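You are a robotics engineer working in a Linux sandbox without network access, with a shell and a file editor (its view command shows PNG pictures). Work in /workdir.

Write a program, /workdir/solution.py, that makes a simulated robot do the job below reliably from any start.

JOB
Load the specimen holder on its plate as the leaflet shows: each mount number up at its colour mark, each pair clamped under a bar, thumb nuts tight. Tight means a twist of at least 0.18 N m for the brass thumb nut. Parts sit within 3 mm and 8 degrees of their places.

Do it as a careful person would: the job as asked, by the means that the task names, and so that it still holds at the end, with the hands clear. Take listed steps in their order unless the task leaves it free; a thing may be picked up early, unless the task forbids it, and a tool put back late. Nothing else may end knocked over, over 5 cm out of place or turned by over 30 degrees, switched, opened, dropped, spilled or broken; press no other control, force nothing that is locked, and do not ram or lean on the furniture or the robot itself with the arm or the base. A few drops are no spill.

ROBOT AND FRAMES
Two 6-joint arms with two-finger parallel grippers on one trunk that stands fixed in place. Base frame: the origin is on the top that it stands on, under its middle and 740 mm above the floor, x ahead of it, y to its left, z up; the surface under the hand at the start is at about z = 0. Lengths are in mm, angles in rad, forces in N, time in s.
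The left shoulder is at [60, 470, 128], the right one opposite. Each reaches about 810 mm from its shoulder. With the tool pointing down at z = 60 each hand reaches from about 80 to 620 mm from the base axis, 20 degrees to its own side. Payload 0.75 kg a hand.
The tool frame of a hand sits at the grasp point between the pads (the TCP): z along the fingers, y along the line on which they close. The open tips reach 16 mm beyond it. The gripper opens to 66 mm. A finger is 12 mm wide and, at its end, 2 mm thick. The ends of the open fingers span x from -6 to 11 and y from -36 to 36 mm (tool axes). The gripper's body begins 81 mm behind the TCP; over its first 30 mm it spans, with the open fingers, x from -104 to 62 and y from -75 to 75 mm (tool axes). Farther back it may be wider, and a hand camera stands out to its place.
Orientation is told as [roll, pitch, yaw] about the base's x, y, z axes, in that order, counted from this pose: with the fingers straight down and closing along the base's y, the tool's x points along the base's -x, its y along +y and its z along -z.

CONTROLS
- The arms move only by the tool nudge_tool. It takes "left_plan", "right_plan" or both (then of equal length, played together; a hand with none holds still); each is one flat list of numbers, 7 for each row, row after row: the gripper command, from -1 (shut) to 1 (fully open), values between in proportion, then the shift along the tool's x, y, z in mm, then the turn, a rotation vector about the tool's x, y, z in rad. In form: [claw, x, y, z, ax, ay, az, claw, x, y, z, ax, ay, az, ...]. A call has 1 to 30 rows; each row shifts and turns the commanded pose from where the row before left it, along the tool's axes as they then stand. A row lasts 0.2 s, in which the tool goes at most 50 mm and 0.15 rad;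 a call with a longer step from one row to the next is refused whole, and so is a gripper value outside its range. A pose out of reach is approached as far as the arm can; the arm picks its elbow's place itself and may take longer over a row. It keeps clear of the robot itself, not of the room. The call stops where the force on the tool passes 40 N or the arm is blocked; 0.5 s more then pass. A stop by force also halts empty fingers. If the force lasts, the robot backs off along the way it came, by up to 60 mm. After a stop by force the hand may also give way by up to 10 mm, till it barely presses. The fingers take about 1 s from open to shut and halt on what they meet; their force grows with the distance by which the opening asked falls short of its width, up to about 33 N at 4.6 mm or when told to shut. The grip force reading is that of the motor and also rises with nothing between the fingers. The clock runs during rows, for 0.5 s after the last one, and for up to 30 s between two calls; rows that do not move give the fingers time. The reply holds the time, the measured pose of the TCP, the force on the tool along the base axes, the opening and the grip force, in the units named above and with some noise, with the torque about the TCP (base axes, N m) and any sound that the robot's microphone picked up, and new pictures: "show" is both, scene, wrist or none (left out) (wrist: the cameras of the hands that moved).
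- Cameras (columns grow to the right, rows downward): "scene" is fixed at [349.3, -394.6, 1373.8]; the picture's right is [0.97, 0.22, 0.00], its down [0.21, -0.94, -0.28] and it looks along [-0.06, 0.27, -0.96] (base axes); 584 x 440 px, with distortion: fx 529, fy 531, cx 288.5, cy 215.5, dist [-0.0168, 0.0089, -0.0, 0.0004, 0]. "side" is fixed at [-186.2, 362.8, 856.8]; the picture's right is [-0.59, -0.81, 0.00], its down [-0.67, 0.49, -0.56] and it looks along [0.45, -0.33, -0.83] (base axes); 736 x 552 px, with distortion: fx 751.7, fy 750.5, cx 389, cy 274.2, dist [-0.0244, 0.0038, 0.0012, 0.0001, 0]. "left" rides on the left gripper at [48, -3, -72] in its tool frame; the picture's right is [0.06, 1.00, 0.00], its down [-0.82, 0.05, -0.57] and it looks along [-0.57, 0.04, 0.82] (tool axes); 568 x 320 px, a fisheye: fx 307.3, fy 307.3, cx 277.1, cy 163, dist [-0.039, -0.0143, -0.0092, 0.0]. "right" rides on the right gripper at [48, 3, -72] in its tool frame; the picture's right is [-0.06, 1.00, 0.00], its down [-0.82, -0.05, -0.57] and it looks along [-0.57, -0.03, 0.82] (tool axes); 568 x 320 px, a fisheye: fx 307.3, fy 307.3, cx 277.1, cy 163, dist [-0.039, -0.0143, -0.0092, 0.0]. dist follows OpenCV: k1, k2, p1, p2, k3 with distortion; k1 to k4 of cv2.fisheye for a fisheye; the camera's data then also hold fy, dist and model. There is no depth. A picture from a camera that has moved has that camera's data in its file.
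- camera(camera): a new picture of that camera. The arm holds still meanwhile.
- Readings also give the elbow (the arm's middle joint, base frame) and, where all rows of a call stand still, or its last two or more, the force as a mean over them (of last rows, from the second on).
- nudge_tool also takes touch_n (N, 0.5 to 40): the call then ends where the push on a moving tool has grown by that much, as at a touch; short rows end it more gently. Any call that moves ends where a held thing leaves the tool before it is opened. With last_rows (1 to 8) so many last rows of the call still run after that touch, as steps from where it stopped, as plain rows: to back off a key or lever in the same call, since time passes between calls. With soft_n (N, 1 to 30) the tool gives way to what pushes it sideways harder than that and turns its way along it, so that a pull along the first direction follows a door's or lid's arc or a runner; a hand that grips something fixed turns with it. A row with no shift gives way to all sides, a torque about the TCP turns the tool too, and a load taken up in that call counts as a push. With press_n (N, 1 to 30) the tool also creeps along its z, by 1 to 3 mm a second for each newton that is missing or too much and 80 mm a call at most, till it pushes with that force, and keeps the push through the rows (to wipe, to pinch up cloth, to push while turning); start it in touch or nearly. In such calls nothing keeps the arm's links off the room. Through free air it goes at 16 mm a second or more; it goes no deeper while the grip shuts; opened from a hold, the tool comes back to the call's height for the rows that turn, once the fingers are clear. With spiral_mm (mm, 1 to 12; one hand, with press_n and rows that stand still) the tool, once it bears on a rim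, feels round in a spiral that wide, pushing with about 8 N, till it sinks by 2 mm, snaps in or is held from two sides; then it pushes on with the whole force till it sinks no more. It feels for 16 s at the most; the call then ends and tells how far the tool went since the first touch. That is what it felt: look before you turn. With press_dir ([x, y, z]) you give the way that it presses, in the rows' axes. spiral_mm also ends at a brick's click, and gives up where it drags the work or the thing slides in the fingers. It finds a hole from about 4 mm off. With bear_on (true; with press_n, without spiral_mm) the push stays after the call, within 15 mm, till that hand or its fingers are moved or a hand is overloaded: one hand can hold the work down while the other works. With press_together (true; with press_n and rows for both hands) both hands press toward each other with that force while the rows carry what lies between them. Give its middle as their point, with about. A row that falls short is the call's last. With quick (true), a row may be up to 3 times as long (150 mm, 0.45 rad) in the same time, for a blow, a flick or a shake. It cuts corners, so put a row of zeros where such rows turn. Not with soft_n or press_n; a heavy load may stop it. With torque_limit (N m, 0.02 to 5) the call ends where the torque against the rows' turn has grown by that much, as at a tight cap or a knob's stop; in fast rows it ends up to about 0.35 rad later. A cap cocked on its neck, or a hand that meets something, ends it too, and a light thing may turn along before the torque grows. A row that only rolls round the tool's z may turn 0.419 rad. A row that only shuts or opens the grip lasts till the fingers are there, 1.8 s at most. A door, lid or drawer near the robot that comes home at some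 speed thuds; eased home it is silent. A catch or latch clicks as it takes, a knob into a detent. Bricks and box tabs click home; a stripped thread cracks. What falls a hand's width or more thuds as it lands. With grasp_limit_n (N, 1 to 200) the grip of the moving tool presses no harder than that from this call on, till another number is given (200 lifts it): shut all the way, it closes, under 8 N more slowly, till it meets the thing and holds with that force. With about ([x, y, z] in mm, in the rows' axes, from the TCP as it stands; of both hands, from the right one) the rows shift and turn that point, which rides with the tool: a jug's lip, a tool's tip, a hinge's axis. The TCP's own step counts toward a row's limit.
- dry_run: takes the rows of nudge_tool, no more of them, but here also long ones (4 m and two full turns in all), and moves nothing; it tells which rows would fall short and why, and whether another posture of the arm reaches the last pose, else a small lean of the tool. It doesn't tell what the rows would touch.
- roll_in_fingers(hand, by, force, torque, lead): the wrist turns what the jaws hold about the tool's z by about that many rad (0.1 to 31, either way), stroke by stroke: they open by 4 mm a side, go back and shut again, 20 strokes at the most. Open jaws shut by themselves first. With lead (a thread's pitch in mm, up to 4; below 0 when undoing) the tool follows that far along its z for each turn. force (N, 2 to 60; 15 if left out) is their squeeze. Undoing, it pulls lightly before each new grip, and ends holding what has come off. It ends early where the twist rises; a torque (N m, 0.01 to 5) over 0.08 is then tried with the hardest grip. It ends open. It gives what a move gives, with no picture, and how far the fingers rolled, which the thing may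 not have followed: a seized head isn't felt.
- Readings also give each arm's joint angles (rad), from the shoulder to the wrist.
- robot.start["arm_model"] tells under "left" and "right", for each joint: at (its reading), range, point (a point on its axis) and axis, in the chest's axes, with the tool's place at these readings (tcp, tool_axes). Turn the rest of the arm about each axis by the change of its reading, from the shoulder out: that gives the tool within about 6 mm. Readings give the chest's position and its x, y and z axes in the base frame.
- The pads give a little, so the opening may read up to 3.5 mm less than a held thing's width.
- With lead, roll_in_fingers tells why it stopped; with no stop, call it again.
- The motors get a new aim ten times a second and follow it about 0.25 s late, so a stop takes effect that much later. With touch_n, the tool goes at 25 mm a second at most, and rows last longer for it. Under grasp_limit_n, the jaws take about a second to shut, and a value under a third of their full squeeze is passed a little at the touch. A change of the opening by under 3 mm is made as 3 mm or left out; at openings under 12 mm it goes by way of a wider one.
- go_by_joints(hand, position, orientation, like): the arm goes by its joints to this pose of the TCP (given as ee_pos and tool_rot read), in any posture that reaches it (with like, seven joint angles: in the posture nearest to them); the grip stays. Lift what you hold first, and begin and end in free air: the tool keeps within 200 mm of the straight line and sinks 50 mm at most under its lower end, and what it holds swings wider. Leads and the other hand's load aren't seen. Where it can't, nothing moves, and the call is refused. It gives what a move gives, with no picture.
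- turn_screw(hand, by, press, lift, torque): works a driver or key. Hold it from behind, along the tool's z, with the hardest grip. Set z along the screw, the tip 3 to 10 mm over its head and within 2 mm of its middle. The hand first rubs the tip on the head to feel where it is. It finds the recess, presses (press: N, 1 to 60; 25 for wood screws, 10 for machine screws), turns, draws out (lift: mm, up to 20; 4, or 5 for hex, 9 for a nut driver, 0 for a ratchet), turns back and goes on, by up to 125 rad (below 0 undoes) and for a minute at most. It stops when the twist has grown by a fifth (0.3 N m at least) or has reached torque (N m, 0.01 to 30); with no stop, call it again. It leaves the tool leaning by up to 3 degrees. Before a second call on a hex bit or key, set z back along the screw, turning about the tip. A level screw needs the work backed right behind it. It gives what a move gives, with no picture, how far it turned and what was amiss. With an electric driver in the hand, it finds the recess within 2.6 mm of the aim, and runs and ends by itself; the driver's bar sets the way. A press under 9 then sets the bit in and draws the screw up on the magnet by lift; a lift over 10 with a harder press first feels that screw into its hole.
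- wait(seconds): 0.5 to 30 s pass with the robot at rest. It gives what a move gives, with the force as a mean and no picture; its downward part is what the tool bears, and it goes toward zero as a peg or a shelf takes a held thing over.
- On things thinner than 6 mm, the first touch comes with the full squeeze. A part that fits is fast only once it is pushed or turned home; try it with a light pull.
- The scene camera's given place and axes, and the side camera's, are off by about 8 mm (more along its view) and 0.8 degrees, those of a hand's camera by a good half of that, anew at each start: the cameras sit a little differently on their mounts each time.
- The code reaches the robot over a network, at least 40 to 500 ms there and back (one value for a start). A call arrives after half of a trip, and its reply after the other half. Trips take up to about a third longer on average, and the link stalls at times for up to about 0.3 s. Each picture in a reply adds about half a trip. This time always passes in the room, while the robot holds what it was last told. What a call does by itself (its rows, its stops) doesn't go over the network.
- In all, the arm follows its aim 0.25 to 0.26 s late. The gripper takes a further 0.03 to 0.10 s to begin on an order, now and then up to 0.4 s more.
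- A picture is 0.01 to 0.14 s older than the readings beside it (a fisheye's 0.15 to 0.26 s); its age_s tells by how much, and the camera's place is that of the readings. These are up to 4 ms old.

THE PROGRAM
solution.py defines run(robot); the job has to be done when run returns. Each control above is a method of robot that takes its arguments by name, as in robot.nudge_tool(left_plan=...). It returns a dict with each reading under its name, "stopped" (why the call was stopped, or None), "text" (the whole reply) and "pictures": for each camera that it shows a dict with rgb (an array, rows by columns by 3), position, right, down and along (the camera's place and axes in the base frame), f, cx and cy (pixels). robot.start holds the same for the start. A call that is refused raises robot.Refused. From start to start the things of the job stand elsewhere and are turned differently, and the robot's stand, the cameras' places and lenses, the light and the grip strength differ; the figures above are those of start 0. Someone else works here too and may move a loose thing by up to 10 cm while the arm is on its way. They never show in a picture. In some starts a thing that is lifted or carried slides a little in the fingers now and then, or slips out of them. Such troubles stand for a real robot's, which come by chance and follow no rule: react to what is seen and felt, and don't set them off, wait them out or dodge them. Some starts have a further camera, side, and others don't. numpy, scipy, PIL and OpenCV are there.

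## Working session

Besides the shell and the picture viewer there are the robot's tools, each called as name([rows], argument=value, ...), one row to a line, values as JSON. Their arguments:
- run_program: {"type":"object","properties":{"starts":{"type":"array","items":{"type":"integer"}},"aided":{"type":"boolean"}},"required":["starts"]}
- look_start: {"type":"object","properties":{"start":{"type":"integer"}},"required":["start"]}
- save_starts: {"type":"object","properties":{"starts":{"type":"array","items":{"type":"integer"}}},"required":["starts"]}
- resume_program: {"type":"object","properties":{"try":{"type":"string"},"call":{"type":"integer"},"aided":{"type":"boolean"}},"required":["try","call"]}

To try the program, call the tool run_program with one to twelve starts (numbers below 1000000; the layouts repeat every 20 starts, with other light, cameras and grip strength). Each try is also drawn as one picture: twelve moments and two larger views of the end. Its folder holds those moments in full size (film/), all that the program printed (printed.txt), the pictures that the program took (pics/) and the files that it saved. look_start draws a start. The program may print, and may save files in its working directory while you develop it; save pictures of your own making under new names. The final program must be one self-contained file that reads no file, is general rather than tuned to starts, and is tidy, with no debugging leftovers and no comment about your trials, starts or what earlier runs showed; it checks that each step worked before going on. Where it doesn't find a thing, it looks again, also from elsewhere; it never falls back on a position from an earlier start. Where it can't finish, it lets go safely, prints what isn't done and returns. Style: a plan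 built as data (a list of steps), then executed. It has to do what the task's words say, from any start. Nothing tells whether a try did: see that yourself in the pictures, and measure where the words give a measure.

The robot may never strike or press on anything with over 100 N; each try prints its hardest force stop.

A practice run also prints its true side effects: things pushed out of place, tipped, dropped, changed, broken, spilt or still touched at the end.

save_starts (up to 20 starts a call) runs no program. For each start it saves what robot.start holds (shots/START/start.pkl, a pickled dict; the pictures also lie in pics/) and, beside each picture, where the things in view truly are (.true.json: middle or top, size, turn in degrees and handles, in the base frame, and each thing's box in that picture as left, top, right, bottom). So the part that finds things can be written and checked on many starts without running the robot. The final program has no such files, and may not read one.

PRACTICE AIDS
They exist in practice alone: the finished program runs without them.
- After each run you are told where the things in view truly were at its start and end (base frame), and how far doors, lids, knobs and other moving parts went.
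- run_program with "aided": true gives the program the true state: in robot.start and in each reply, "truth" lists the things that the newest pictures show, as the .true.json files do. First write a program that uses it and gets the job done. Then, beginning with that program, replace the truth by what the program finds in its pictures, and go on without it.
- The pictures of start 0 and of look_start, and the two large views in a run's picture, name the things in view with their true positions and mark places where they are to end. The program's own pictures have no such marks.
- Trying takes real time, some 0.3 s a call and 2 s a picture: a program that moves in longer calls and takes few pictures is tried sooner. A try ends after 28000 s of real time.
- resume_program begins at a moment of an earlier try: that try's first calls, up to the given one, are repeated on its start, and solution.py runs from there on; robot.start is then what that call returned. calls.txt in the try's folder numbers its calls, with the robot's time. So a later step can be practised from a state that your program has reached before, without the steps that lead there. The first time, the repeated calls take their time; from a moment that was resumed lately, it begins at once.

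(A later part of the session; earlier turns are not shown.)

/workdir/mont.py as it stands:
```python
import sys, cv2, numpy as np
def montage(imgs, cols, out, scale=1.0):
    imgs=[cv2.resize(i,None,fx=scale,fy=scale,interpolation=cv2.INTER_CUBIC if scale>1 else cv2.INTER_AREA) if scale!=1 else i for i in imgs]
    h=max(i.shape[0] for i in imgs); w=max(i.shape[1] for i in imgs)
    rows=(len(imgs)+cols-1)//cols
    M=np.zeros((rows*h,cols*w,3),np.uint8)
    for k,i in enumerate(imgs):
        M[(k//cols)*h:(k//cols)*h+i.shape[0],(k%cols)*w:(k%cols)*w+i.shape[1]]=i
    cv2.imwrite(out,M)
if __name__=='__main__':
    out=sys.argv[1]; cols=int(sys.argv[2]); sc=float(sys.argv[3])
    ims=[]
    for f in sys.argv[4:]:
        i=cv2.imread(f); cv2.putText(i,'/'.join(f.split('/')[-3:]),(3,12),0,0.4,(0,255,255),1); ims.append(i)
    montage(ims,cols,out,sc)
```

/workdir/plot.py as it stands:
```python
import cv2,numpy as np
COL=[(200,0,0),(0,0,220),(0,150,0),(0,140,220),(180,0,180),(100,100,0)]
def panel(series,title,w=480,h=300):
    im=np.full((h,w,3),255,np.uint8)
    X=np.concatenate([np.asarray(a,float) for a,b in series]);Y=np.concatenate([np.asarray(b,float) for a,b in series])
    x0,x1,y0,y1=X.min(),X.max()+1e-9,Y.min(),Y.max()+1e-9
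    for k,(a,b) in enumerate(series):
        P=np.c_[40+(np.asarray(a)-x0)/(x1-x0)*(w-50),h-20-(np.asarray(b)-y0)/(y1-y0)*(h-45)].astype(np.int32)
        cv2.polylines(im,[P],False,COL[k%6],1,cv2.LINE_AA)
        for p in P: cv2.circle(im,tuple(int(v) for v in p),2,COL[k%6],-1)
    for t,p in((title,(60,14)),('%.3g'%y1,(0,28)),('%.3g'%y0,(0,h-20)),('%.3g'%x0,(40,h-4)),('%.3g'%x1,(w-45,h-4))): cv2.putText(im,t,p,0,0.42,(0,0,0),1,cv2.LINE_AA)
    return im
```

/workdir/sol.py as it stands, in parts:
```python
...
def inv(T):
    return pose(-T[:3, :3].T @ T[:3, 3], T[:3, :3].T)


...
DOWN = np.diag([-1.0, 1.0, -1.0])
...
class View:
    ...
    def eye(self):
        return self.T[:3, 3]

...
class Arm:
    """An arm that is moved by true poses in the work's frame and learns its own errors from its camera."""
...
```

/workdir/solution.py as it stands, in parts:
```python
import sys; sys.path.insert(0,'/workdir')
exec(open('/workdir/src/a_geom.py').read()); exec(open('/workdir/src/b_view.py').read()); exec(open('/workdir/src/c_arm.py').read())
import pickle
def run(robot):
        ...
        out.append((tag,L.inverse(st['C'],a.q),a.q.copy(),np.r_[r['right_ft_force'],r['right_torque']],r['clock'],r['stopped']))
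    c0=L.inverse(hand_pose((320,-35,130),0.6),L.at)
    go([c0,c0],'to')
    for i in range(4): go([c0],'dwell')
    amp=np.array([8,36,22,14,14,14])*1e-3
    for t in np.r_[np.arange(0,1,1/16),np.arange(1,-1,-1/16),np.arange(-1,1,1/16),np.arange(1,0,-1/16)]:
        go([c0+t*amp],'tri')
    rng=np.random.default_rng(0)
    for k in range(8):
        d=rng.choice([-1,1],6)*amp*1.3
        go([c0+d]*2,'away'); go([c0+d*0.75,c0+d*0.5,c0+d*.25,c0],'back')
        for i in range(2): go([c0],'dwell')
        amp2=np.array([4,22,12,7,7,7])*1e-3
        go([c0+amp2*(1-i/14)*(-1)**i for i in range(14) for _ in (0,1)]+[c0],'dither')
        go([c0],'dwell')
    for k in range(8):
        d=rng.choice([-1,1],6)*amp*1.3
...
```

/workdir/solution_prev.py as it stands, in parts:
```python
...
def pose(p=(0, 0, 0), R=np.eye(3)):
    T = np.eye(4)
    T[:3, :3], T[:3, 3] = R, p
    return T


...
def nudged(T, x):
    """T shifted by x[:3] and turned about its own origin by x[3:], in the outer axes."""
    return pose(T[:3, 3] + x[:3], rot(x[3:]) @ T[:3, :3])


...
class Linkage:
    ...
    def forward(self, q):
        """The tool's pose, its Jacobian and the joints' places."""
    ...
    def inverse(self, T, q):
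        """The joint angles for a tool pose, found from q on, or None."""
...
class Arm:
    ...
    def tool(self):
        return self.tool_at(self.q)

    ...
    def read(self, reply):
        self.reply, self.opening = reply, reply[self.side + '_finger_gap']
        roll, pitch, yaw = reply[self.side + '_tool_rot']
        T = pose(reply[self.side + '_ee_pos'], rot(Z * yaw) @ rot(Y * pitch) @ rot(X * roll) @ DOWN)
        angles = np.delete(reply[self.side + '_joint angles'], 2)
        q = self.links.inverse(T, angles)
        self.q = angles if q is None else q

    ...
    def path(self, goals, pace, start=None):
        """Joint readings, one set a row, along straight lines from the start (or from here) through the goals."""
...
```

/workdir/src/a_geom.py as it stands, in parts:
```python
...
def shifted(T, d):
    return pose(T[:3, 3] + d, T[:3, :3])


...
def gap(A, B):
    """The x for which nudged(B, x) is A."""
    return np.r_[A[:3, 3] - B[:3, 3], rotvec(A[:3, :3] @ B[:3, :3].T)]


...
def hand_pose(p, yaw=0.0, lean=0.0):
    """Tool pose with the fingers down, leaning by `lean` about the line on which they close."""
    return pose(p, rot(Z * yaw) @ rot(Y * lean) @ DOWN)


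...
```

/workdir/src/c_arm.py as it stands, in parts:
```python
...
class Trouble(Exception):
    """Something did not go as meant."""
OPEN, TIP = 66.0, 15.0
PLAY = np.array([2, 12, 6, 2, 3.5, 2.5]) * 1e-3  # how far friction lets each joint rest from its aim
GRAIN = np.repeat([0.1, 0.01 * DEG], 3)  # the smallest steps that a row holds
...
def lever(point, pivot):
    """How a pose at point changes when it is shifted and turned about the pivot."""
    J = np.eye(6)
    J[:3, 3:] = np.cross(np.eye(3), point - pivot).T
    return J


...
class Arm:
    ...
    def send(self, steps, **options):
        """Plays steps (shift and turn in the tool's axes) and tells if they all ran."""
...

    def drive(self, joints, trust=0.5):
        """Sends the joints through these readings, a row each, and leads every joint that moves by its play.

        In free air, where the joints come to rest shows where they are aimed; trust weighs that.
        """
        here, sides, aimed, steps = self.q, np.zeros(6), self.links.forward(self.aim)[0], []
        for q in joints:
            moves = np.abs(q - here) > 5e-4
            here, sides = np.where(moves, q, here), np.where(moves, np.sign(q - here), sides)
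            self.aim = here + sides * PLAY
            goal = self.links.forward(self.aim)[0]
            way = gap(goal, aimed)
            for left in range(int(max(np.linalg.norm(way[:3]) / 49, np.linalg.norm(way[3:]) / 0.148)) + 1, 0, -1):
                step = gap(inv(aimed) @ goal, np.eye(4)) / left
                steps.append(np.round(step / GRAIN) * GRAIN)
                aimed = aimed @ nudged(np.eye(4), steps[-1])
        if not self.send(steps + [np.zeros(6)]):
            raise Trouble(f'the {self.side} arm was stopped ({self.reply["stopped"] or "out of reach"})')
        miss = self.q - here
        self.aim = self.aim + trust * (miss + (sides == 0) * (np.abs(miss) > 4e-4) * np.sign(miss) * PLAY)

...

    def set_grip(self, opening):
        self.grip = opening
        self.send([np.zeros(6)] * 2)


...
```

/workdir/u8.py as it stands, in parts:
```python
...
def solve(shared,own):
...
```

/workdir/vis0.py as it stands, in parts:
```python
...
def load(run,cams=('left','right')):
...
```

View /workdir/v/m.png

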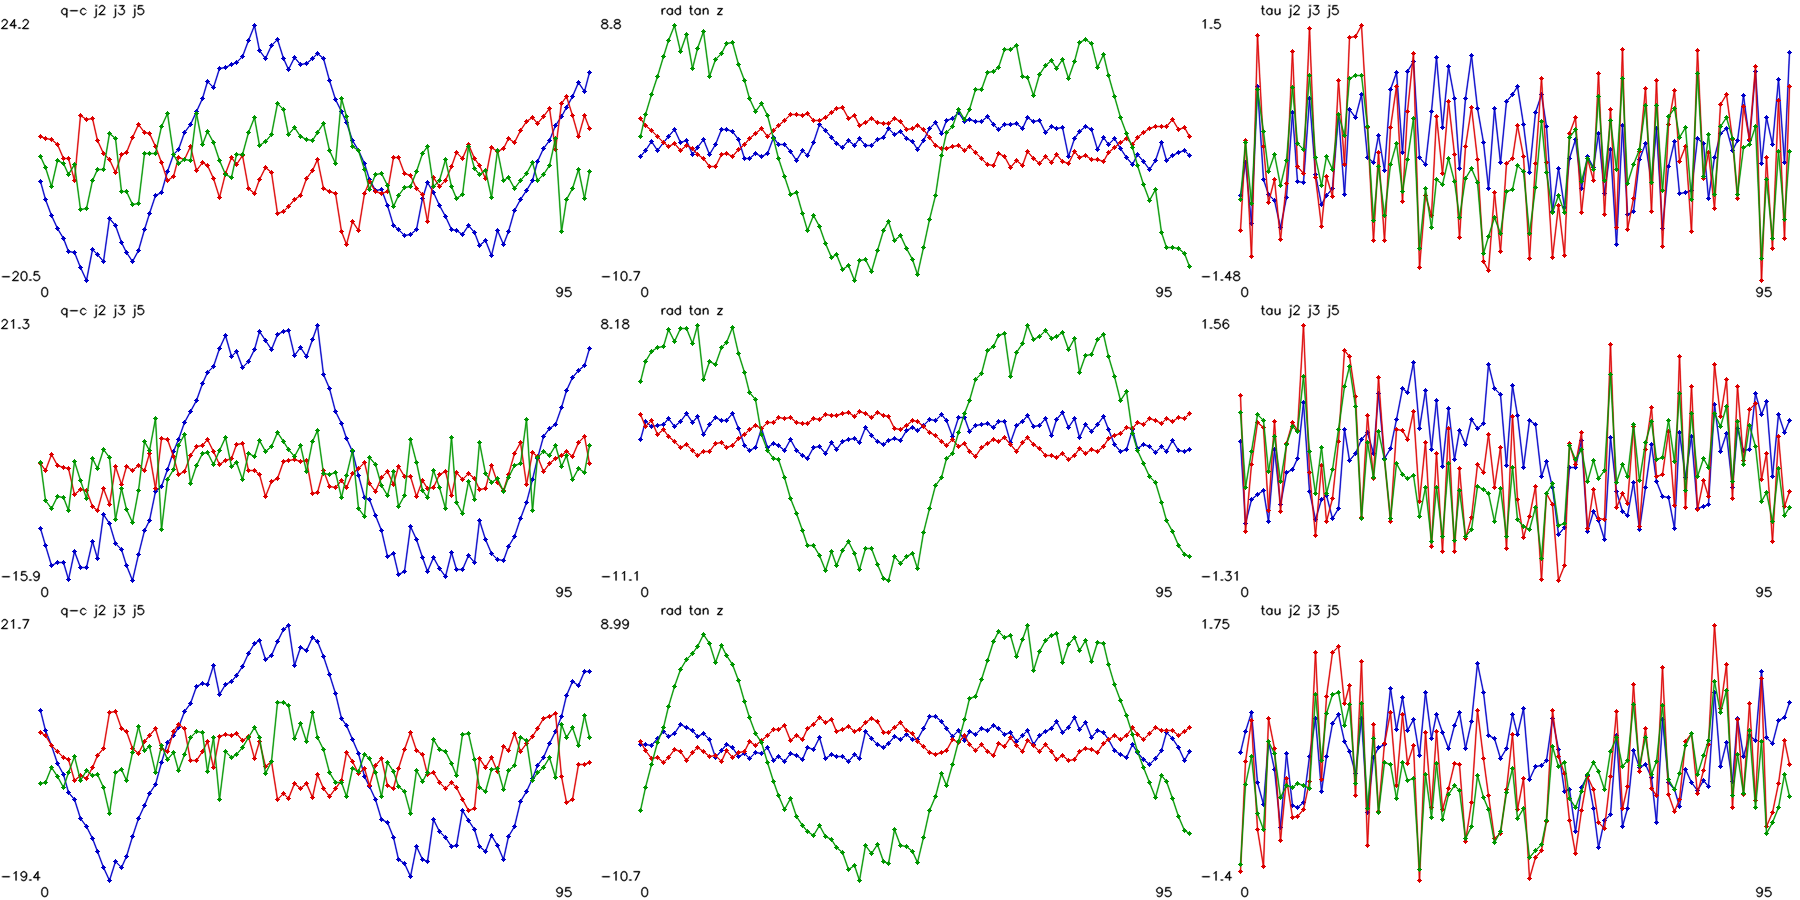

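```bash
cd /workdir && cat > exp/fc.py <<'E'
import sys; sys.path.insert(0,'/workdir')
from u1 import *
from plot import panel
np.set_printoptions(formatter={'float':lambda x:'%6.2f'%x})
def series(run,h):
    log=pickle.load(open('runs/'+run+'/log.pkl','rb'))
    class R: start=log[0][2]
    a=Arm(R,h); L=a.links; C=pose(L.tool[:3,3],DOWN); out=[]; c=L.inverse(C,a.q)
    for n,k,r in log[1:]:
        if n not in('nudge_tool','camera'): break
        if h+'_plan' in k:
            P=np.reshape(k[h+'_plan'],(-1,7)); cs=[c]
            for row in P:
                C=C@nudged(np.eye(4),row[1:]); c=L.inverse(C,c)
                if c is None: return L,out
                cs.append(c)
            q0=a.q; a.read(r)
            if r['stopped']: break
            cs=np.array(cs); side=np.zeros(6)
            for j in range(6):
                back=cs[-1,j]-cs[::-1,j]; i=np.argmax(np.abs(back)>0.045)
                if i and np.all(back[:i]*np.sign(back[i])>-0.001): side[j]=np.sign(back[i])
            out.append((c,a.q.copy(),side,len(P)))
    return L,out
for run in('008_start0','008_start1','009_start1','007_start3','007_start15','007_start16','006_start14'):
  for h in('left','right'):
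    L,S=series(run,h); S=[s for s in S if s[3]<30]
    if len(S)<25: continue
    print(run,h,len(S))
    for j in range(6):
        A=[];y=[]
        for c,q,side,n in S:
            if side[j]:
                T,J,P=L.forward(q); r=np.linalg.norm((P[4]-P[1 if j<2 else 2])[:2])/100
                Ji=np.linalg.inv(J)
                A.append(np.r_[side[j],side[j]*(r-(4.5 if j<2 else 3)),1,r,Ji[j,:3]*1e3]); y.append((c-q)[j]*1e3)
        A=np.array(A);y=np.array(y)
        x=np.linalg.solve(A.T@A+np.diag([0,.01,0,.01,.2,.2,.2]),A.T@y); print('  j',j+1,len(y),x,'sd %.1f'%np.std(y-A@x))
E
python exp/fc.py
```

```text
008_start0 left 45
  j 1 34 [  1.43  -0.46   2.53  -0.23   1.19   0.10   0.00] sd 3.8
  j 2 38 [ 13.59   0.46  16.07  -7.42   0.24   0.22  -2.36] sd 3.7
  j 3 36 [  1.47 -15.61 -59.40  22.11  -0.49  -0.03  -0.78] sd 5.1
  j 4 3 [  5.47   1.41   4.25  -1.41   0.20  -0.02   0.17] sd 0.0
  j 5 36 [  4.89  -0.12   0.81  -8.09   4.46   2.03   2.16] sd 5.0
  j 6 34 [  5.69   9.70 -35.54  12.88   1.99  -2.05  -8.84] sd 4.5
008_start0 right 157
  j 1 23 [  1.41  -0.88   1.91  -0.82  -0.57   1.54   0.00] sd 3.0
  j 2 38 [ 14.07   3.48  12.77  -7.07   0.04   1.70  -6.62] sd 3.9
  j 3 44 [  8.32   9.27  19.27  -7.70  -1.56   1.09  -5.29] sd 4.2
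  j 4 4 [  4.84   0.17 -37.54  12.68   0.32   0.01  -0.04] sd 2.4
  j 5 46 [  5.39  16.88 -34.23   9.40  -1.42   1.75  -6.06] sd 3.9
  j 6 25 [  2.00  -1.99 -12.72   3.03  -2.18   3.93  -2.70] sd 3.9
009_start1 left 190
  j 1 29 [  2.38  -0.42 -15.64   2.08  -1.56  -2.49  -0.00] sd 1.3
  j 2 50 [ 13.25   2.16   8.40  -6.28   1.40  -0.28  -1.81] sd 1.8
  j 3 44 [  6.88  -3.86   3.70  -4.19   0.29   0.25  -1.89] sd 3.2
  j 4 7 [  3.32  -9.79 -39.00  13.43   1.45   0.04  -1.39] sd 1.4
  j 5 53 [  5.75   7.34 -30.21   6.84  -0.87  -0.42   0.51] sd 3.4
  j 6 29 [  3.07  -3.00 -20.56   5.36  -0.12  -1.90  -3.27] sd 2.5
009_start1 right 105
  j 1 18 [  3.59  -0.21   1.49  -0.79   0.46   1.53  -0.00] sd 1.3
  j 2 31 [ 14.92   3.98   7.82  -5.47   0.52   0.33  -3.18] sd 2.1
  j 3 29 [  7.89   4.24 -20.74   5.61  -1.16   1.67  -3.37] sd 5.6
  j 4 5 [  2.53  -6.98 -11.54   4.88  -1.19  -0.08  -0.57] sd 0.3
  j 5 36 [  2.30   0.88  -2.75  -1.63  -2.71   2.41  -2.32] sd 4.7
  j 6 24 [  3.51   4.12 -10.60   4.34  -0.25   0.66  -6.78] sd 2.9
007_start3 left 31
  j 1 25 [  4.12   1.10  11.90  -2.50   1.56   0.37   0.00] sd 2.0
  j 2 27 [ 14.27   2.33   5.58  -6.04   2.48  -1.87  -1.21] sd 2.1
  j 3 27 [  6.16  -0.43 -17.20   8.01   1.16  -1.66  -0.29] sd 3.6
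  j 4 17 [  2.88   7.01 -19.61   7.06  -3.12   4.08  -3.95] sd 1.5
  j 5 24 [  2.79   1.40 -31.39   4.02   2.18  -1.56   2.10] sd 2.8
  j 6 30 [  2.44 -17.13  43.68 -15.05  -0.23   0.07  -2.65] sd 3.8
007_start3 right 131
  j 1 20 [  3.62  -0.43   0.38  -0.22  -0.85   0.73   0.00] sd 2.4
  j 2 34 [ 13.45   3.71   3.22  -5.06  -1.31   2.47  -9.12] sd 3.0
  j 3 36 [  6.58  -6.76 -20.12   5.67  -1.21   0.54  -6.36] sd 3.3
  j 4 10 [  3.71   3.03 -10.12   2.43  -6.66  -2.07  -5.92] sd 1.2
  j 5 49 [  2.42  -3.85  12.54  -6.32  -1.70   1.76  -6.30] sd 3.4
  j 6 23 [  4.74   2.92   6.50  -2.39  -1.41   1.28  -5.99] sd 3.9
007_start15 left 31
  j 1 25 [  1.56  -0.63 -15.37   2.01  -1.36  -2.62   0.00] sd 1.7
  j 2 27 [ 12.64   2.73   6.75  -5.29   0.22  -0.27  -2.76] sd 2.5
  j 3 27 [  8.75   3.06 -35.41  13.94  -1.42  -0.49   0.36] sd 3.4
  j 4 17 [  2.68   2.71  -4.98   1.98  -5.29   0.93  -3.93] sd 2.0
  j 5 24 [  2.66  10.91 -56.91  13.06  -1.77  -0.92   0.60] sd 3.5
  j 6 30 [  2.23 -14.77 -12.82   4.82   0.83  -1.64  -7.38] sd 2.7
007_start15 right 110
  j 1 19 [  1.86  -0.05  -9.34   0.49  -1.73   3.19   0.00] sd 1.2
  j 2 35 [ 13.67   3.20   4.76  -4.29  -0.04   2.24  -5.23] sd 1.7
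  j 3 36 [  8.11   4.92  19.88  -9.94  -1.44   1.29  -6.47] sd 2.5
  j 4 9 [  3.22  -3.83 -49.29  16.12  -2.02   4.44  -0.76] sd 1.4
  j 5 50 [  5.57   7.14 -12.50   2.51  -1.43   1.90  -5.41] sd 3.0
  j 6 22 [  2.92   0.64 -15.89   5.58  -0.26   2.88  -8.66] sd 2.6
007_start16 left 33
  j 1 28 [  2.32  -0.01  10.11  -1.22   1.57   1.57  -0.01] sd 2.0
  j 2 29 [ 13.79   3.30  12.56  -4.10  -0.38   2.95  -0.30] sd 2.2
  j 3 27 [  7.96   5.16   6.72  -7.73  -0.86   0.86  -4.32] sd 2.8
  j 4 17 [  2.82   2.57   8.32  -1.75  -0.74  -2.08  -7.49] sd 2.3
  j 5 24 [  2.19  -3.04 -11.94   1.97   0.56  -0.13  -0.70] sd 2.2
  j 6 32 [  3.44   2.36  -6.82   2.77   1.23   0.68  -7.48] sd 3.0
007_start16 right 102
  j 1 18 [  2.44  -0.66  -7.59   0.38  -1.67   1.91  -0.00] sd 1.0
  j 2 31 [ 12.77   1.94  12.95  -5.74  -1.70   0.66  -1.76] sd 1.7
  j 3 34 [  7.24   5.39  -5.59   2.20  -2.84   1.30   0.07] sd 4.0
  j 4 10 [  2.00  -2.65 -21.60   8.23  -6.86  -2.82  -6.76] sd 1.6
  j 5 46 [  4.23   9.88 -83.48  24.70  -1.85   0.64  -0.20] sd 3.9
  j 6 20 [  2.40   0.29 -20.53   7.83  -0.48   0.33  -6.66] sd 2.8Traceback (most recent call last):
  File "/workdir/exp/fc.py", line 27, in <module>
    L,S=series(run,h); S=[s for s in S if s[3]<30]
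        ~~~~~~^^^^^^^
  File "/workdir/exp/fc.py", line 6, in series
    log=pickle.load(open('runs/'+run+'/log.pkl','rb'))
                    ~~~~^^^^^^^^^^^^^^^^^^^^^^^^^^^^^
FileNotFoundError: [Errno 2] No such file or directory: 'runs/006_start14/log.pkl'
```

```bash
cd /workdir && python - <<'E'
s=open('src/c_arm.py').read()
a=s.index("    def drive(self"); b=s.index("    def set_grip")
new='''    def play(self, q):
        """How far friction lets each joint rest from its aim; the shoulder's grows with its load."""
        points = self.links.forward(q)[2]
        return PLAY + np.eye(6)[1] * 3e-5 * np.linalg.norm((points[4] - points[1])[:2])

    def steer(self, aims):
        """Sends the joints' aims through these values, a row each."""
        aimed, steps = self.links.forward(self.aim)[0], []
        for self.aim in aims:
            goal = self.links.forward(self.aim)[0]
            way = gap(goal, aimed)
            for left in range(int(max(np.linalg.norm(way[:3]) / 49, np.linalg.norm(way[3:]) / 0.148)) + 1, 0, -1):
                step = gap(inv(aimed) @ goal, np.eye(4)) / left
                steps.append(np.round(step / GRAIN) * GRAIN)
                aimed = aimed @ nudged(np.eye(4), steps[-1])
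        if not self.send(steps):
            raise Trouble(f'the {self.side} arm was stopped ({self.reply["stopped"] or "out of reach"})')

    def drive(self, joints, trust=0.5):
        """Sends the joints through these readings, and leads each of them by its play.

        In free air, where the joints come to rest shows where they are aimed; trust weighs that.
        """
        here, lead, aims = self.q, np.zeros(6), []
        for q in joints:
            play = self.play(q)
            lead = np.clip(lead + 4 * (q - here), -play, play)
            here = q
            aims.append(q + lead)
        self.steer(aims + aims[-1:])
        self.aim, self.lead = self.aim + trust * (self.q - here), None

    def move(self, *goals, pace=35.0, trust=None):
        joints = self.path(goals, pace)
        far = np.linalg.norm(goals[-1][:3, 3] - self.tool[:3, 3])
        self.drive(joints, min(0.5 + far / 200, 1) if trust is None else trust)

    def trim(self, rider, target, gain=0.7, frac=0.5):
        """Moves a frame that rides with the tool toward a near target, by the elbow and the wrist alone."""
        tool, J, _ = self.links.forward(self.q + self.offsets)
        here, kept = tool @ rider, [0, 1, 2, 5]
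        J = (lever(here[:3, 3], tool[:3, 3]) @ J)[kept, 2:]
        wanted = self.q + np.r_[0, 0, np.linalg.solve(J, gap(inv(self.base) @ target, here)[kept])]
        lead = frac * PLAY * np.tanh((wanted - self.q) / 3e-3)
        if self.lead is None:
            aim = wanted + lead
        else:
            aim = self.aim + wanted - self.wanted + gain * (self.wanted - self.q) + lead - self.lead
            aim[:2] = self.aim[:2]
        self.wanted, self.lead = wanted, lead
        self.steer([aim])

'''
s=s[:a]+new+s[b:]
s=s.replace("PLAY = np.array([2, 12, 6, 2, 3.5, 2.5]) * 1e-3  # how far friction lets each joint rest from its aim","PLAY = np.array([2.4, 0.2, 7, 3, 3.5, 3]) * 1e-3  # rad")
open('exp/c_arm2.py','w').write(s)
E
cat > exp/trim.py <<'E'
import sys; sys.path.insert(0,'/workdir')
exec(open('/workdir/src/a_geom.py').read()); exec(open('/workdir/src/b_view.py').read()); exec(open('/workdir/exp/c_arm2.py').read())
import pickle
def run(robot):
    a=Arm(robot,'right'); out=[]; rng=np.random.default_rng(1); rider=pose(Z*25)
    a.move(hand_pose((320,-35,150),0.6))
    for rep in range(7):
        for g,f in[(0.7,0),(1,0),(0.7,0.5),(0.4,0.5),(0.3,1)]:
            T=hand_pose((320+rng.uniform(-45,45),-35+rng.uniform(-45,90),100),0.6)
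            a.move(shifted(T,np.r_[rng.uniform(-40,40,2),30]))
            a.move(shifted(T,Z*20),T,pace=15); E=[gap(a.tool@rider,T@rider)]
            for dz in(0,0,0,0,0,-3,-6,-9,-12):
                G=shifted(T,Z*dz)@rider
                a.trim(rider,G,g,f); E.append(gap(a.tool@rider,G))
            out.append((g,f,np.array(E)))
    pickle.dump(out,open('trim.pkl','wb'))
E
cp exp/trim.py solution.py
cat > exp/ta.py <<'E'
import pickle,numpy as np,glob,sys
np.set_printoptions(formatter={'float':lambda x:'%5.2f'%x},linewidth=200)
O=sum((pickle.load(open(f,'rb')) for f in glob.glob(f'runs/{sys.argv[1]}_*/trim.pkl')),[])
for k in sorted({o[:2] for o in O}):
    E=np.array([o[2] for o in O if o[:2]==k]); lat=np.linalg.norm(E[...,:2],axis=2)
    print(k,len(E)); print('  lat rms',np.sqrt((lat**2).mean(0)),'max',lat.max(0)); print('  z rms  ',np.sqrt((E[...,2]**2).mean(0)),'mean',E[...,2].mean(0)); print('  tilt   ',np.sqrt((E[...,3:5]**2).sum(2).mean(0))*57.3,'yaw',np.sqrt((E[...,5]**2).mean(0))*57.3)
E
```

```text
(no output)
```

run_program(starts=[0,1])

```text
start 0: the program crashed; ended at 3 s after 1 calls; force stops 0; side effects: none; picture: runs/011_start0/film.png
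truly, at the start (base frame, mm): six-place holder disc middle [320.0, 160.0, 41.0], turned -90.0 degrees; red bolt section mount middle [254.0, -186.0, 23.0], turned -54.0 degrees; red bolt section mount middle [424.0, -277.0, 23.0], turned 18.0 degrees; mount clamp bar middle [265.0, 300.0, 25.0], turned -90.0 degrees; green bolt section mount middle [357.0, -225.0, 23.0], turned -34.0 degrees; green bolt section mount middle [248.0, -335.0, 23.0], turned -45.0 degrees; mount clamp bar middle [320.0, 300.0, 25.0], turned -90.0 degrees; black bolt section mount middle [380.0, -165.0, 23.0], turned 109.0 degrees; black bolt section mount middle [270.0, -235.0, 23.0], turned -90.0 degrees; mount clamp bar middle [375.0, 300.0, 25.0], turned -90.0 degrees; brass thumb nut middle [231.0, -418.0, 20.0], turned -14.0 degrees; brass thumb nut middle [320.0, -365.0, 20.0], turned -90.0 degrees; brass thumb nut middle [419.0, -410.0, 20.0], turned -91.0 degrees; loading plate middle [320.0, -35.0, 26.0], turned -90.0 degrees; specimen holder work board middle [310.0, -35.0, 10.0], turned -90.0 degrees; specimen holder leaflet middle [545.0, -35.0, 133.0], turned -90.0 degrees
truly, at the end (base frame, mm): six-place holder disc middle [320.0, 160.0, 41.0], turned -90.0 degrees; red bolt section mount middle [254.0, -186.0, 23.0], turned -54.0 degrees; red bolt section mount middle [424.0, -277.0, 23.0], turned 18.0 degrees; mount clamp bar middle [265.0, 300.0, 25.0], turned -90.0 degrees; green bolt section mount middle [357.0, -225.0, 23.0], turned -34.0 degrees; green bolt section mount middle [248.0, -335.0, 23.0], turned -45.0 degrees; mount clamp bar middle [320.0, 300.0, 25.0], turned -90.0 degrees; black bolt section mount middle [380.0, -165.0, 23.0], turned 109.0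 degrees; black bolt section mount middle [270.0, -235.0, 23.0], turned -90.0 degrees; mount clamp bar middle [375.0, 300.0, 25.0], turned -90.0 degrees; brass thumb nut middle [231.0, -418.0, 20.0], turned -14.0 degrees; brass thumb nut middle [320.0, -365.0, 20.0], turned -90.0 degrees; brass thumb nut middle [419.0, -410.0, 20.0], turned -91.0 degrees; loading plate middle [320.0, -35.0, 26.0], turned -90.0 degrees; specimen holder work board middle [310.0, -35.0, 10.0], turned -90.0 degrees; specimen holder leaflet middle [545.0, -35.0, 133.0], turned -90.0 degrees
Traceback (most recent call last):
  File "solution.py", line 10, in run
    a.move(shifted(T,np.r_[rng.uniform(-40,40,2),30]))
    ~~~~~~^^^^^^^^^^^^^^^^^^^^^^^^^^^^^^^^^^^^^^^^^^^^
  File "<string>", line 263, in move
  File "<string>", line 215, in path
<run_path>.Trouble: the right arm does not reach

start 1: the program crashed; ended at 5 s after 1 calls; force stops 0; side effects: none; picture: runs/011_start1/film.png
truly, at the start (base frame, mm): six-place holder disc middle [320.0, 260.0, 41.0], turned -90.0 degrees; red bolt section mount middle [301.0, -57.0, 23.0], turned -46.0 degrees; red bolt section mount middle [363.0, -214.0, 23.0], turned 38.0 degrees; mount clamp bar middle [265.0, 400.0, 25.0], turned -90.0 degrees; green bolt section mount middle [360.0, -135.0, 23.0], turned -90.0 degrees; green bolt section mount middle [251.0, -192.0, 23.0], turned 7.0 degrees; mount clamp bar middle [320.0, 400.0, 25.0], turned -90.0 degrees; black bolt section mount middle [366.0, -86.0, 23.0], turned -108.0 degrees; black bolt section mount middle [270.0, -135.0, 23.0], turned -90.0 degrees; mount clamp bar middle [375.0, 400.0, 25.0], turned -90.0 degrees; brass thumb nut middle [260.0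, -265.0, 20.0], turned -90.0 degrees; brass thumb nut middle [337.0, -284.0, 20.0], turned -55.0 degrees; brass thumb nut middle [426.0, -271.0, 20.0], turned 126.0 degrees; orange cloth middle [279.0, -432.0, 22.0], its own corners [[346.0, -405.0, 17.0], [326.0, -517.0, 22.0], [333.0, -461.0, 52.0], [242.0, -346.0, 1.0]], 22% lying open
truly, at the end (base frame, mm): six-place holder disc middle [320.0, 260.0, 41.0], turned -90.0 degrees; red bolt section mount middle [301.0, -57.0, 23.0], turned -46.0 degrees; red bolt section mount middle [363.0, -214.0, 23.0], turned 38.0 degrees; mount clamp bar middle [265.0, 400.0, 25.0], turned -90.0 degrees; green bolt section mount middle [360.0, -135.0, 23.0], turned -90.0 degrees; green bolt section mount middle [251.0, -192.0, 23.0], turned 7.0 degrees; mount clamp bar middle [320.0, 400.0, 25.0], turned -90.0 degrees; black bolt section mount middle [366.0, -86.0, 23.0], turned -108.0 degrees; black bolt section mount middle [270.0, -135.0, 23.0], turned -90.0 degrees; mount clamp bar middle [375.0, 400.0, 25.0], turned -90.0 degrees; brass thumb nut middle [260.0, -265.0, 20.0], turned -90.0 degrees; brass thumb nut middle [337.0, -284.0, 20.0], turned -55.0 degrees; brass thumb nut middle [426.0, -271.0, 20.0], turned 126.0 degrees; loading plate middle [320.0, 65.0, 26.0], turned -90.0 degrees; specimen holder work board middle [310.0, 65.0, 10.0], turned -90.0 degrees; specimen holder leaflet middle [545.0, 65.0, 133.0], turned -90.0 degrees
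Traceback (most recent call last):
  File "solution.py", line 10, in run
    a.move(shifted(T,np.r_[rng.uniform(-40,40,2),30]))
    ~~~~~~^^^^^^^^^^^^^^^^^^^^^^^^^^^^^^^^^^^^^^^^^^^^
  File "<string>", line 263, in move
  File "<string>", line 215, in path
<run_path>.Trouble: the right arm does not reach
```

```bash
cd /workdir && python exp/ta.py 011
```

```text
(no output)
```

```bash
cd /workdir && sed -i 's/T=hand_pose((320+rng.uniform(-45,45),-35+rng.uniform(-45,90),100),0.6)/T=hand_pose((320+rng.uniform(-35,35),-45+rng.uniform(-35,35),75),0.6)/; s/rng.uniform(-40,40,2),30/rng.uniform(-50,15,2),30/' exp/trim.py && cp exp/trim.py solution.py
```

```text
(no output)
```

run_program(starts=[0])

```text
start 0: the program ran to its end; ended at 404 s after 386 calls; force stops 0; side effects: none; picture: runs/012_start0/film.png
truly, at the start (base frame, mm): six-place holder disc middle [320.0, 160.0, 41.0], turned -90.0 degrees; red bolt section mount middle [254.0, -186.0, 23.0], turned -54.0 degrees; red bolt section mount middle [424.0, -277.0, 23.0], turned 18.0 degrees; mount clamp bar middle [265.0, 300.0, 25.0], turned -90.0 degrees; green bolt section mount middle [357.0, -225.0, 23.0], turned -34.0 degrees; green bolt section mount middle [248.0, -335.0, 23.0], turned -45.0 degrees; mount clamp bar middle [320.0, 300.0, 25.0], turned -90.0 degrees; black bolt section mount middle [380.0, -165.0, 23.0], turned 109.0 degrees; black bolt section mount middle [270.0, -235.0, 23.0], turned -90.0 degrees; mount clamp bar middle [375.0, 300.0, 25.0], turned -90.0 degrees; brass thumb nut middle [231.0, -418.0, 20.0], turned -14.0 degrees; brass thumb nut middle [320.0, -365.0, 20.0], turned -90.0 degrees; brass thumb nut middle [419.0, -410.0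, 20.0], turned -91.0 degrees; loading plate middle [320.0, -35.0, 26.0], turned -90.0 degrees; specimen holder work board middle [310.0, -35.0, 10.0], turned -90.0 degrees; specimen holder leaflet middle [545.0, -35.0, 133.0], turned -90.0 degrees
truly, at the end (base frame, mm): six-place holder disc middle [320.0, 160.0, 41.0], turned -90.0 degrees; red bolt section mount middle [254.0, -186.0, 23.0], turned -54.0 degrees; red bolt section mount middle [424.0, -277.0, 23.0], turned 18.0 degrees; mount clamp bar middle [265.0, 300.0, 25.0], turned -90.0 degrees; green bolt section mount middle [357.0, -225.0, 23.0], turned -34.0 degrees; green bolt section mount middle [248.0, -335.0, 23.0], turned -45.0 degrees; mount clamp bar middle [320.0, 300.0, 25.0], turned -90.0 degrees; black bolt section mount middle [380.0, -165.0, 23.0], turned 109.0 degrees; black bolt section mount middle [270.0, -235.0, 23.0], turned -90.0 degrees; mount clamp bar middle [375.0, 300.0, 25.0], turned -90.0 degrees; brass thumb nut middle [231.0, -418.0, 20.0], turned -14.0 degrees; brass thumb nut middle [320.0, -365.0, 20.0], turned -90.0 degrees; brass thumb nut middle [419.0, -410.0, 20.0], turned -91.0 degrees; loading plate middle [320.0, -35.0, 26.0], turned -90.0 degrees; specimen holder work board middle [310.0, -35.0, 10.0], turned -90.0 degrees; specimen holder leaflet middle [545.0, -35.0, 133.0], turned -90.0 degrees
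```

```bash
cd /workdir && python exp/ta.py 012
```

```text
(0.3, 1) 7
  lat rms [ 1.91  1.45  0.96  0.70  0.77  0.56  0.87  0.92  0.96  0.99] max [ 3.07  1.88  1.74  0.98  1.18  1.06  1.08  1.59  1.73  1.68]
  z rms   [ 2.33  1.72  1.47  0.97  0.55  0.52  1.25  1.75  1.49  1.76] mean [-0.70 -0.54  0.47  0.49  0.32  0.16  0.54  1.17  0.95  0.50]
  tilt    [ 0.26  0.72  0.71  0.64  0.63  0.63  0.54  0.62  0.74  0.86] yaw [ 0.09  0.16  0.18  0.15  0.23  0.11  0.06  0.07  0.09  0.07]
(0.4, 0.5) 7
  lat rms [ 1.81  1.04  1.21  0.94  1.03  0.73  1.52  0.89  1.14  0.71] max [ 2.43  1.74  1.90  1.54  1.76  1.15  2.82  1.30  2.04  0.96]
  z rms   [ 1.39  0.79  0.97  1.01  0.70  0.75  1.81  1.05  2.07  1.48] mean [-0.96 -0.34  0.53  0.67  0.52  0.57  1.72  0.90  1.83  0.96]
  tilt    [ 0.33  0.73  0.72  0.59  0.49  0.54  0.43  0.56  0.67  0.72] yaw [ 0.29  0.13  0.10  0.06  0.10  0.09  0.10  0.10  0.08  0.09]
(0.7, 0) 7
  lat rms [ 2.25  2.01  1.09  0.71  0.76  1.56  2.25  2.07  0.91  1.19] max [ 3.81  2.95  1.71  1.22  1.12  2.67  2.82  2.90  1.48  1.63]
  z rms   [ 1.97  1.86  0.93  1.38  1.43  1.34  2.99  3.18  1.28  1.26] mean [-0.50 -0.46 -0.26  0.02  0.10  0.53  2.90  2.80 -0.08 -0.45]
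  tilt    [ 0.39  0.66  0.65  0.66  0.61  0.71  0.73  0.82  0.75  0.90] yaw [ 0.16  0.21  0.08  0.08  0.17  0.18  0.16  0.12  0.14  0.15]
(0.7, 0.5) 7
  lat rms [ 1.85  1.26  0.87  1.43  1.13  0.65  1.63  1.64  0.86  0.88] max [ 3.30  1.73  1.19  2.63  2.02  0.97  3.18  2.46  1.91  1.60]
  z rms   [ 0.95  1.15  1.09  0.93  0.67  0.82  2.03  2.24  1.21  1.30] mean [-0.71  0.03  0.52  0.77  0.60  0.24  1.70 -0.21  0.12 -0.01]
  tilt    [ 0.30  0.75  0.61  0.48  0.42  0.47  0.54  0.55  0.62  0.83] yaw [ 0.16  0.14  0.14  0.19  0.22  0.15  0.19  0.14  0.12  0.15]
(1, 0) 7
  lat rms [ 1.54  1.32  1.40  1.63  1.32  1.17  0.79  1.66  0.75  0.85] max [ 2.52  2.06  1.95  3.33  2.36  1.92  1.25  3.68  1.08  1.31]
  z rms   [ 1.52  1.10  1.42  1.59  0.66  0.78  1.84  1.80  1.16  1.39] mean [-0.64 -0.10  0.76  0.39 -0.18 -0.54  1.64  1.62 -0.44 -0.20]
  tilt    [ 0.36  0.55  0.47  0.56  0.57  0.57  0.51  0.67  0.70  0.90] yaw [ 0.20  0.14  0.16  0.11  0.24  0.16  0.11  0.13  0.15  0.11]
```

```bash
cd /workdir && cat > exp/one.py <<'E'
import sys; sys.path.insert(0,'/workdir')
exec(open('/workdir/src/a_geom.py').read()); exec(open('/workdir/src/b_view.py').read()); exec(open('/workdir/exp/c_arm2.py').read())
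import pickle
def run(robot):
    a=Arm(robot,'right'); out=[]
    a.move(hand_pose((320,-35,130),0.6)); a.move(hand_pose((320,-35,90),0.6))
    a.steer([a.q]*2); c0=a.aim.copy()
    def go(tag,cs):
        a.steer(cs); out.append((tag,a.aim.copy(),a.q.copy()))
    for i in range(25): go('rest',[c0])
    for j,amp in((4,14),(3,14),(2,20)):
        for t in np.r_[np.arange(0,1,1/10),np.arange(1,-1,-1/10),np.arange(-1,1,1/10),np.arange(1,0,-1/10)]:
            go('j%d'%(j+1),[c0+np.eye(6)[j]*t*amp*1e-3])
    pickle.dump(out,open('one.pkl','wb'))
E
cp exp/one.py solution.py
cat > exp/oa.py <<'E'
import sys; sys.path.insert(0,'/workdir')
import pickle,glob,numpy as np,cv2
from plot import panel
rows=[]
for f in sorted(glob.glob(f'runs/{sys.argv[1]}_*/one.pkl')):
    O=pickle.load(open(f,'rb')); C=np.array([o[1] for o in O])*1e3; Q=np.array([o[2] for o in O])*1e3; Q-=C[0]; C-=C[0].copy(); n=np.arange(len(O))
    rows.append(np.hstack([panel([(n,Q[:,j]),(n,C[:,j])],'j%d'%(j+1),600,260) for j in(0,1,2)]))
    rows.append(np.hstack([panel([(n,Q[:,j]),(n,C[:,j])],'j%d'%(j+1),600,260) for j in(3,4,5)]))
cv2.imwrite('v/m.png',np.vstack(rows))
E
```

```text
(no output)
```

run_program(starts=[0,3])

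```text
start 0: the program ran to its end; ended at 180 s after 208 calls; force stops 0; side effects: none; picture: runs/013_start0/film.png
truly, at the start (base frame, mm): six-place holder disc middle [320.0, 160.0, 41.0], turned -90.0 degrees; red bolt section mount middle [254.0, -186.0, 23.0], turned -54.0 degrees; red bolt section mount middle [424.0, -277.0, 23.0], turned 18.0 degrees; mount clamp bar middle [265.0, 300.0, 25.0], turned -90.0 degrees; green bolt section mount middle [357.0, -225.0, 23.0], turned -34.0 degrees; green bolt section mount middle [248.0, -335.0, 23.0], turned -45.0 degrees; mount clamp bar middle [320.0, 300.0, 25.0], turned -90.0 degrees; black bolt section mount middle [380.0, -165.0, 23.0], turned 109.0 degrees; black bolt section mount middle [270.0, -235.0, 23.0], turned -90.0 degrees; mount clamp bar middle [375.0, 300.0, 25.0], turned -90.0 degrees; brass thumb nut middle [231.0, -418.0, 20.0], turned -14.0 degrees; brass thumb nut middle [320.0, -365.0, 20.0], turned -90.0 degrees; brass thumb nut middle [419.0, -410.0, 20.0], turned -91.0 degrees; loading plate middle [320.0, -35.0, 26.0], turned -90.0 degrees; specimen holder work board middle [310.0, -35.0, 10.0], turned -90.0 degrees; specimen holder leaflet middle [545.0, -35.0, 133.0], turned -90.0 degrees
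truly, at the end (base frame, mm): six-place holder disc middle [320.0, 160.0, 41.0], turned -90.0 degrees; red bolt section mount middle [254.0, -186.0, 23.0], turned -54.0 degrees; red bolt section mount middle [424.0, -277.0, 23.0], turned 18.0 degrees; mount clamp bar middle [265.0, 300.0, 25.0], turned -90.0 degrees; green bolt section mount middle [357.0, -225.0, 23.0], turned -34.0 degrees; green bolt section mount middle [248.0, -335.0, 23.0], turned -45.0 degrees; mount clamp bar middle [320.0, 300.0, 25.0], turned -90.0 degrees; black bolt section mount middle [380.0, -165.0, 23.0], turned 109.0 degrees; black bolt section mount middle [270.0, -235.0, 23.0], turned -90.0 degrees; mount clamp bar middle [375.0, 300.0, 25.0], turned -90.0 degrees; brass thumb nut middle [231.0, -418.0, 20.0], turned -14.0 degrees; brass thumb nut middle [320.0, -365.0, 20.0], turned -90.0 degrees; brass thumb nut middle [419.0, -410.0, 20.0], turned -91.0 degrees; loading plate middle [320.0, -35.0, 26.0], turned -90.0 degrees; specimen holder work board middle [310.0, -35.0, 10.0], turned -90.0 degrees; specimen holder leaflet middle [545.0, -35.0, 133.0], turned -90.0 degrees

start 3: the program ran to its end; ended at 182 s after 208 calls; force stops 0; side effects: none; picture: runs/013_start3/film.png
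truly, at the start (base frame, mm): six-place holder disc middle [320.0, 160.0, 41.0], turned -90.0 degrees; red bolt section mount middle [264.0, -168.0, 23.0], turned -166.0 degrees; red bolt section mount middle [427.0, -307.0, 23.0], turned 118.0 degrees; mount clamp bar middle [265.0, 300.0, 25.0], turned -90.0 degrees; green bolt section mount middle [359.0, -206.0, 23.0], turned 12.0 degrees; green bolt section mount middle [305.0, -309.0, 23.0], turned -115.0 degrees; mount clamp bar middle [320.0, 300.0, 25.0], turned -90.0 degrees; black bolt section mount middle [366.0, -157.0, 23.0], turned -7.0 degrees; black bolt section mount middle [296.0, -226.0, 23.0], turned -77.0 degrees; mount clamp bar middle [375.0, 300.0, 25.0], turned -90.0 degrees; brass thumb nut middle [214.0, -372.0, 20.0], turned -61.0 degrees; brass thumb nut middle [336.0, -393.0, 20.0], turned 100.0 degrees; brass thumb nut middle [409.0, -448.0, 13.0], turned -2.0 degrees; loading plate middle [320.0, -35.0, 26.0], turned -90.0 degrees; specimen holder work board middle [310.0, -35.0, 10.0], turned -90.0 degrees; specimen holder leaflet middle [545.0, -35.0, 133.0], turned -90.0 degrees
truly, at the end (base frame, mm): six-place holder disc middle [320.0, 160.0, 41.0], turned -90.0 degrees; red bolt section mount middle [264.0, -168.0, 23.0], turned -166.0 degrees; red bolt section mount middle [427.0, -307.0, 23.0], turned 118.0 degrees; mount clamp bar middle [265.0, 300.0, 25.0], turned -90.0 degrees; green bolt section mount middle [359.0, -206.0, 23.0], turned 12.0 degrees; green bolt section mount middle [305.0, -309.0, 23.0], turned -115.0 degrees; mount clamp bar middle [320.0, 300.0, 25.0], turned -90.0 degrees; black bolt section mount middle [366.0, -157.0, 23.0], turned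 -7.0 degrees; black bolt section mount middle [296.0, -226.0, 23.0], turned -77.0 degrees; mount clamp bar middle [375.0, 300.0, 25.0], turned -90.0 degrees; brass thumb nut middle [214.0, -372.0, 20.0], turned -61.0 degrees; brass thumb nut middle [336.0, -393.0, 20.0], turned 100.0 degrees; brass thumb nut middle [409.0, -448.0, 13.0], turned -2.0 degrees; loading plate middle [320.0, -35.0, 26.0], turned -90.0 degrees; specimen holder work board middle [310.0, -35.0, 10.0], turned -90.0 degrees; specimen holder leaflet middle [545.0, -35.0, 133.0], turned -90.0 degrees
```

```bash
cd /workdir && python exp/oa.py 013
```

```text
(no output)
```

View /workdir/v/m.png

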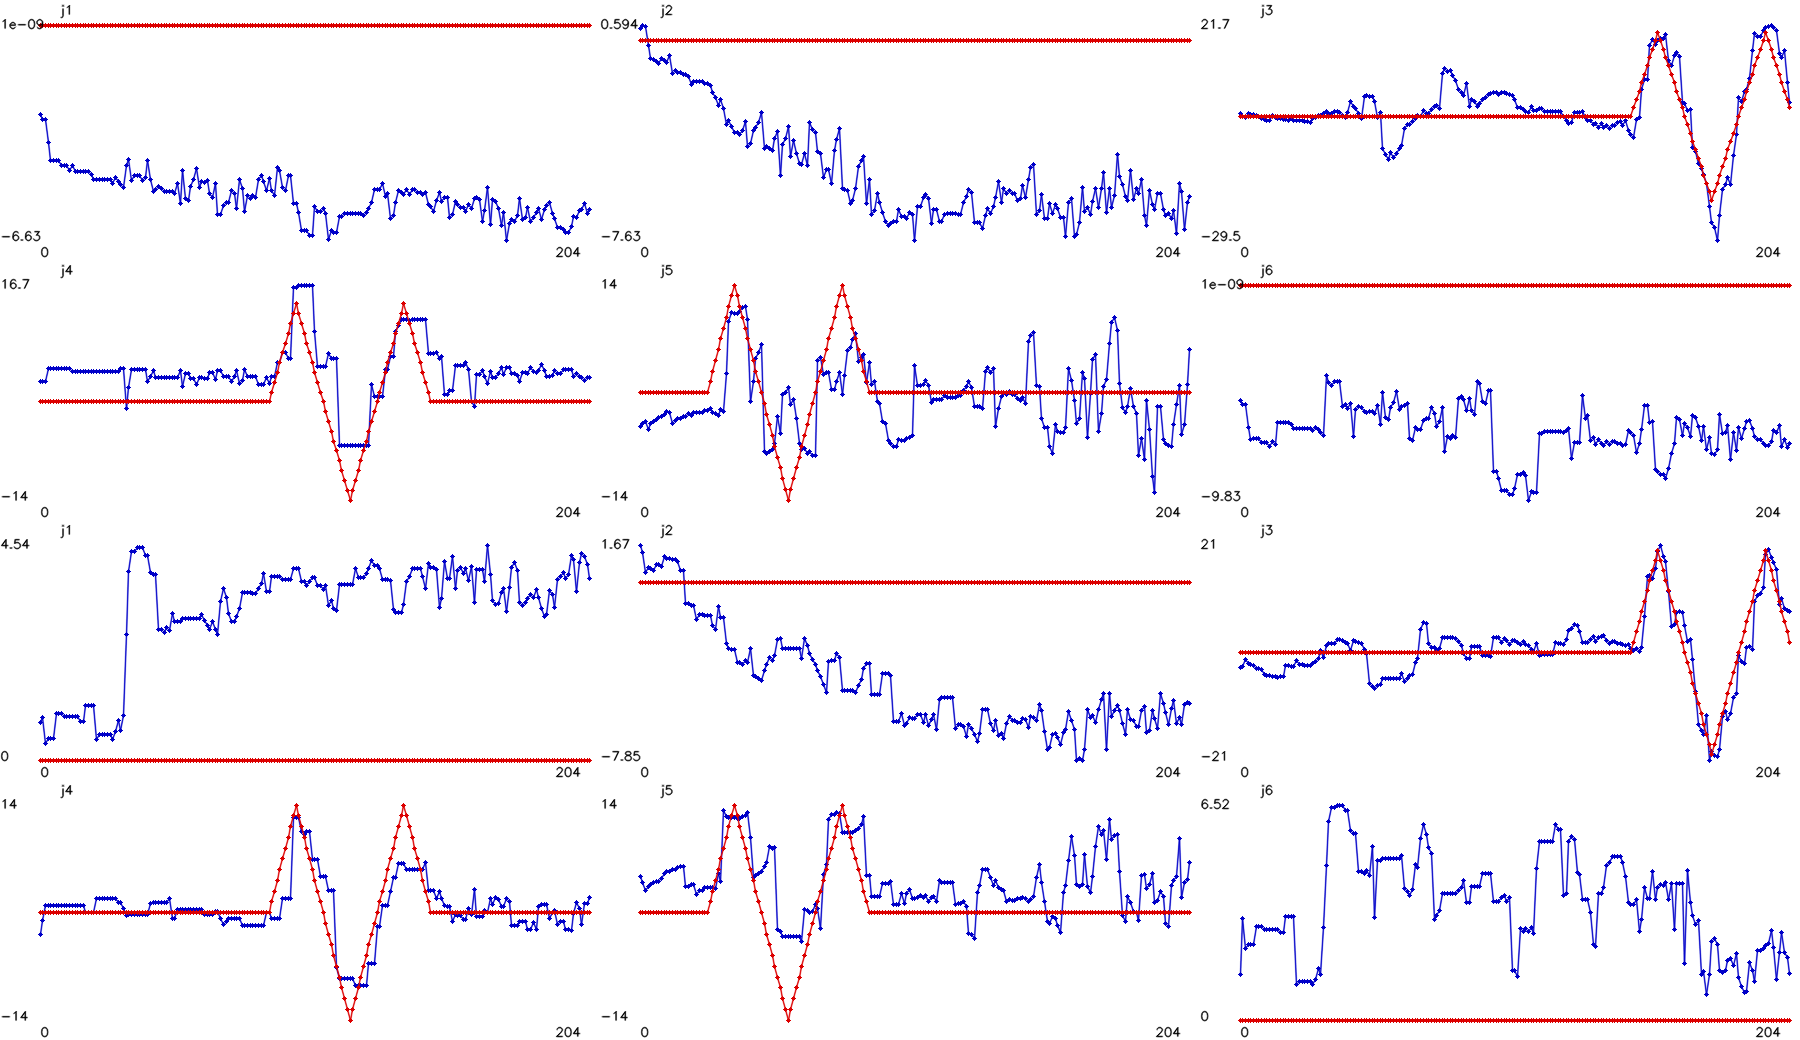

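```bash
cd /workdir && python - <<'E'
s=open('exp/one.py').read()
s=s.replace("""go('j%d'%(j+1),[c0+np.eye(6)[j]*t*amp*1e-3])""","""c=c0+np.eye(6)[j]*t*amp*1e-3; k=np.eye(6)[5]*0.08; go('j%d'%(j+1),[c+k,c-k,c])""").replace("range(25)","range(8)")
open('exp/one2.py','w').write(s)
E
cp exp/one2.py solution.py
```

```text
(no output)
```

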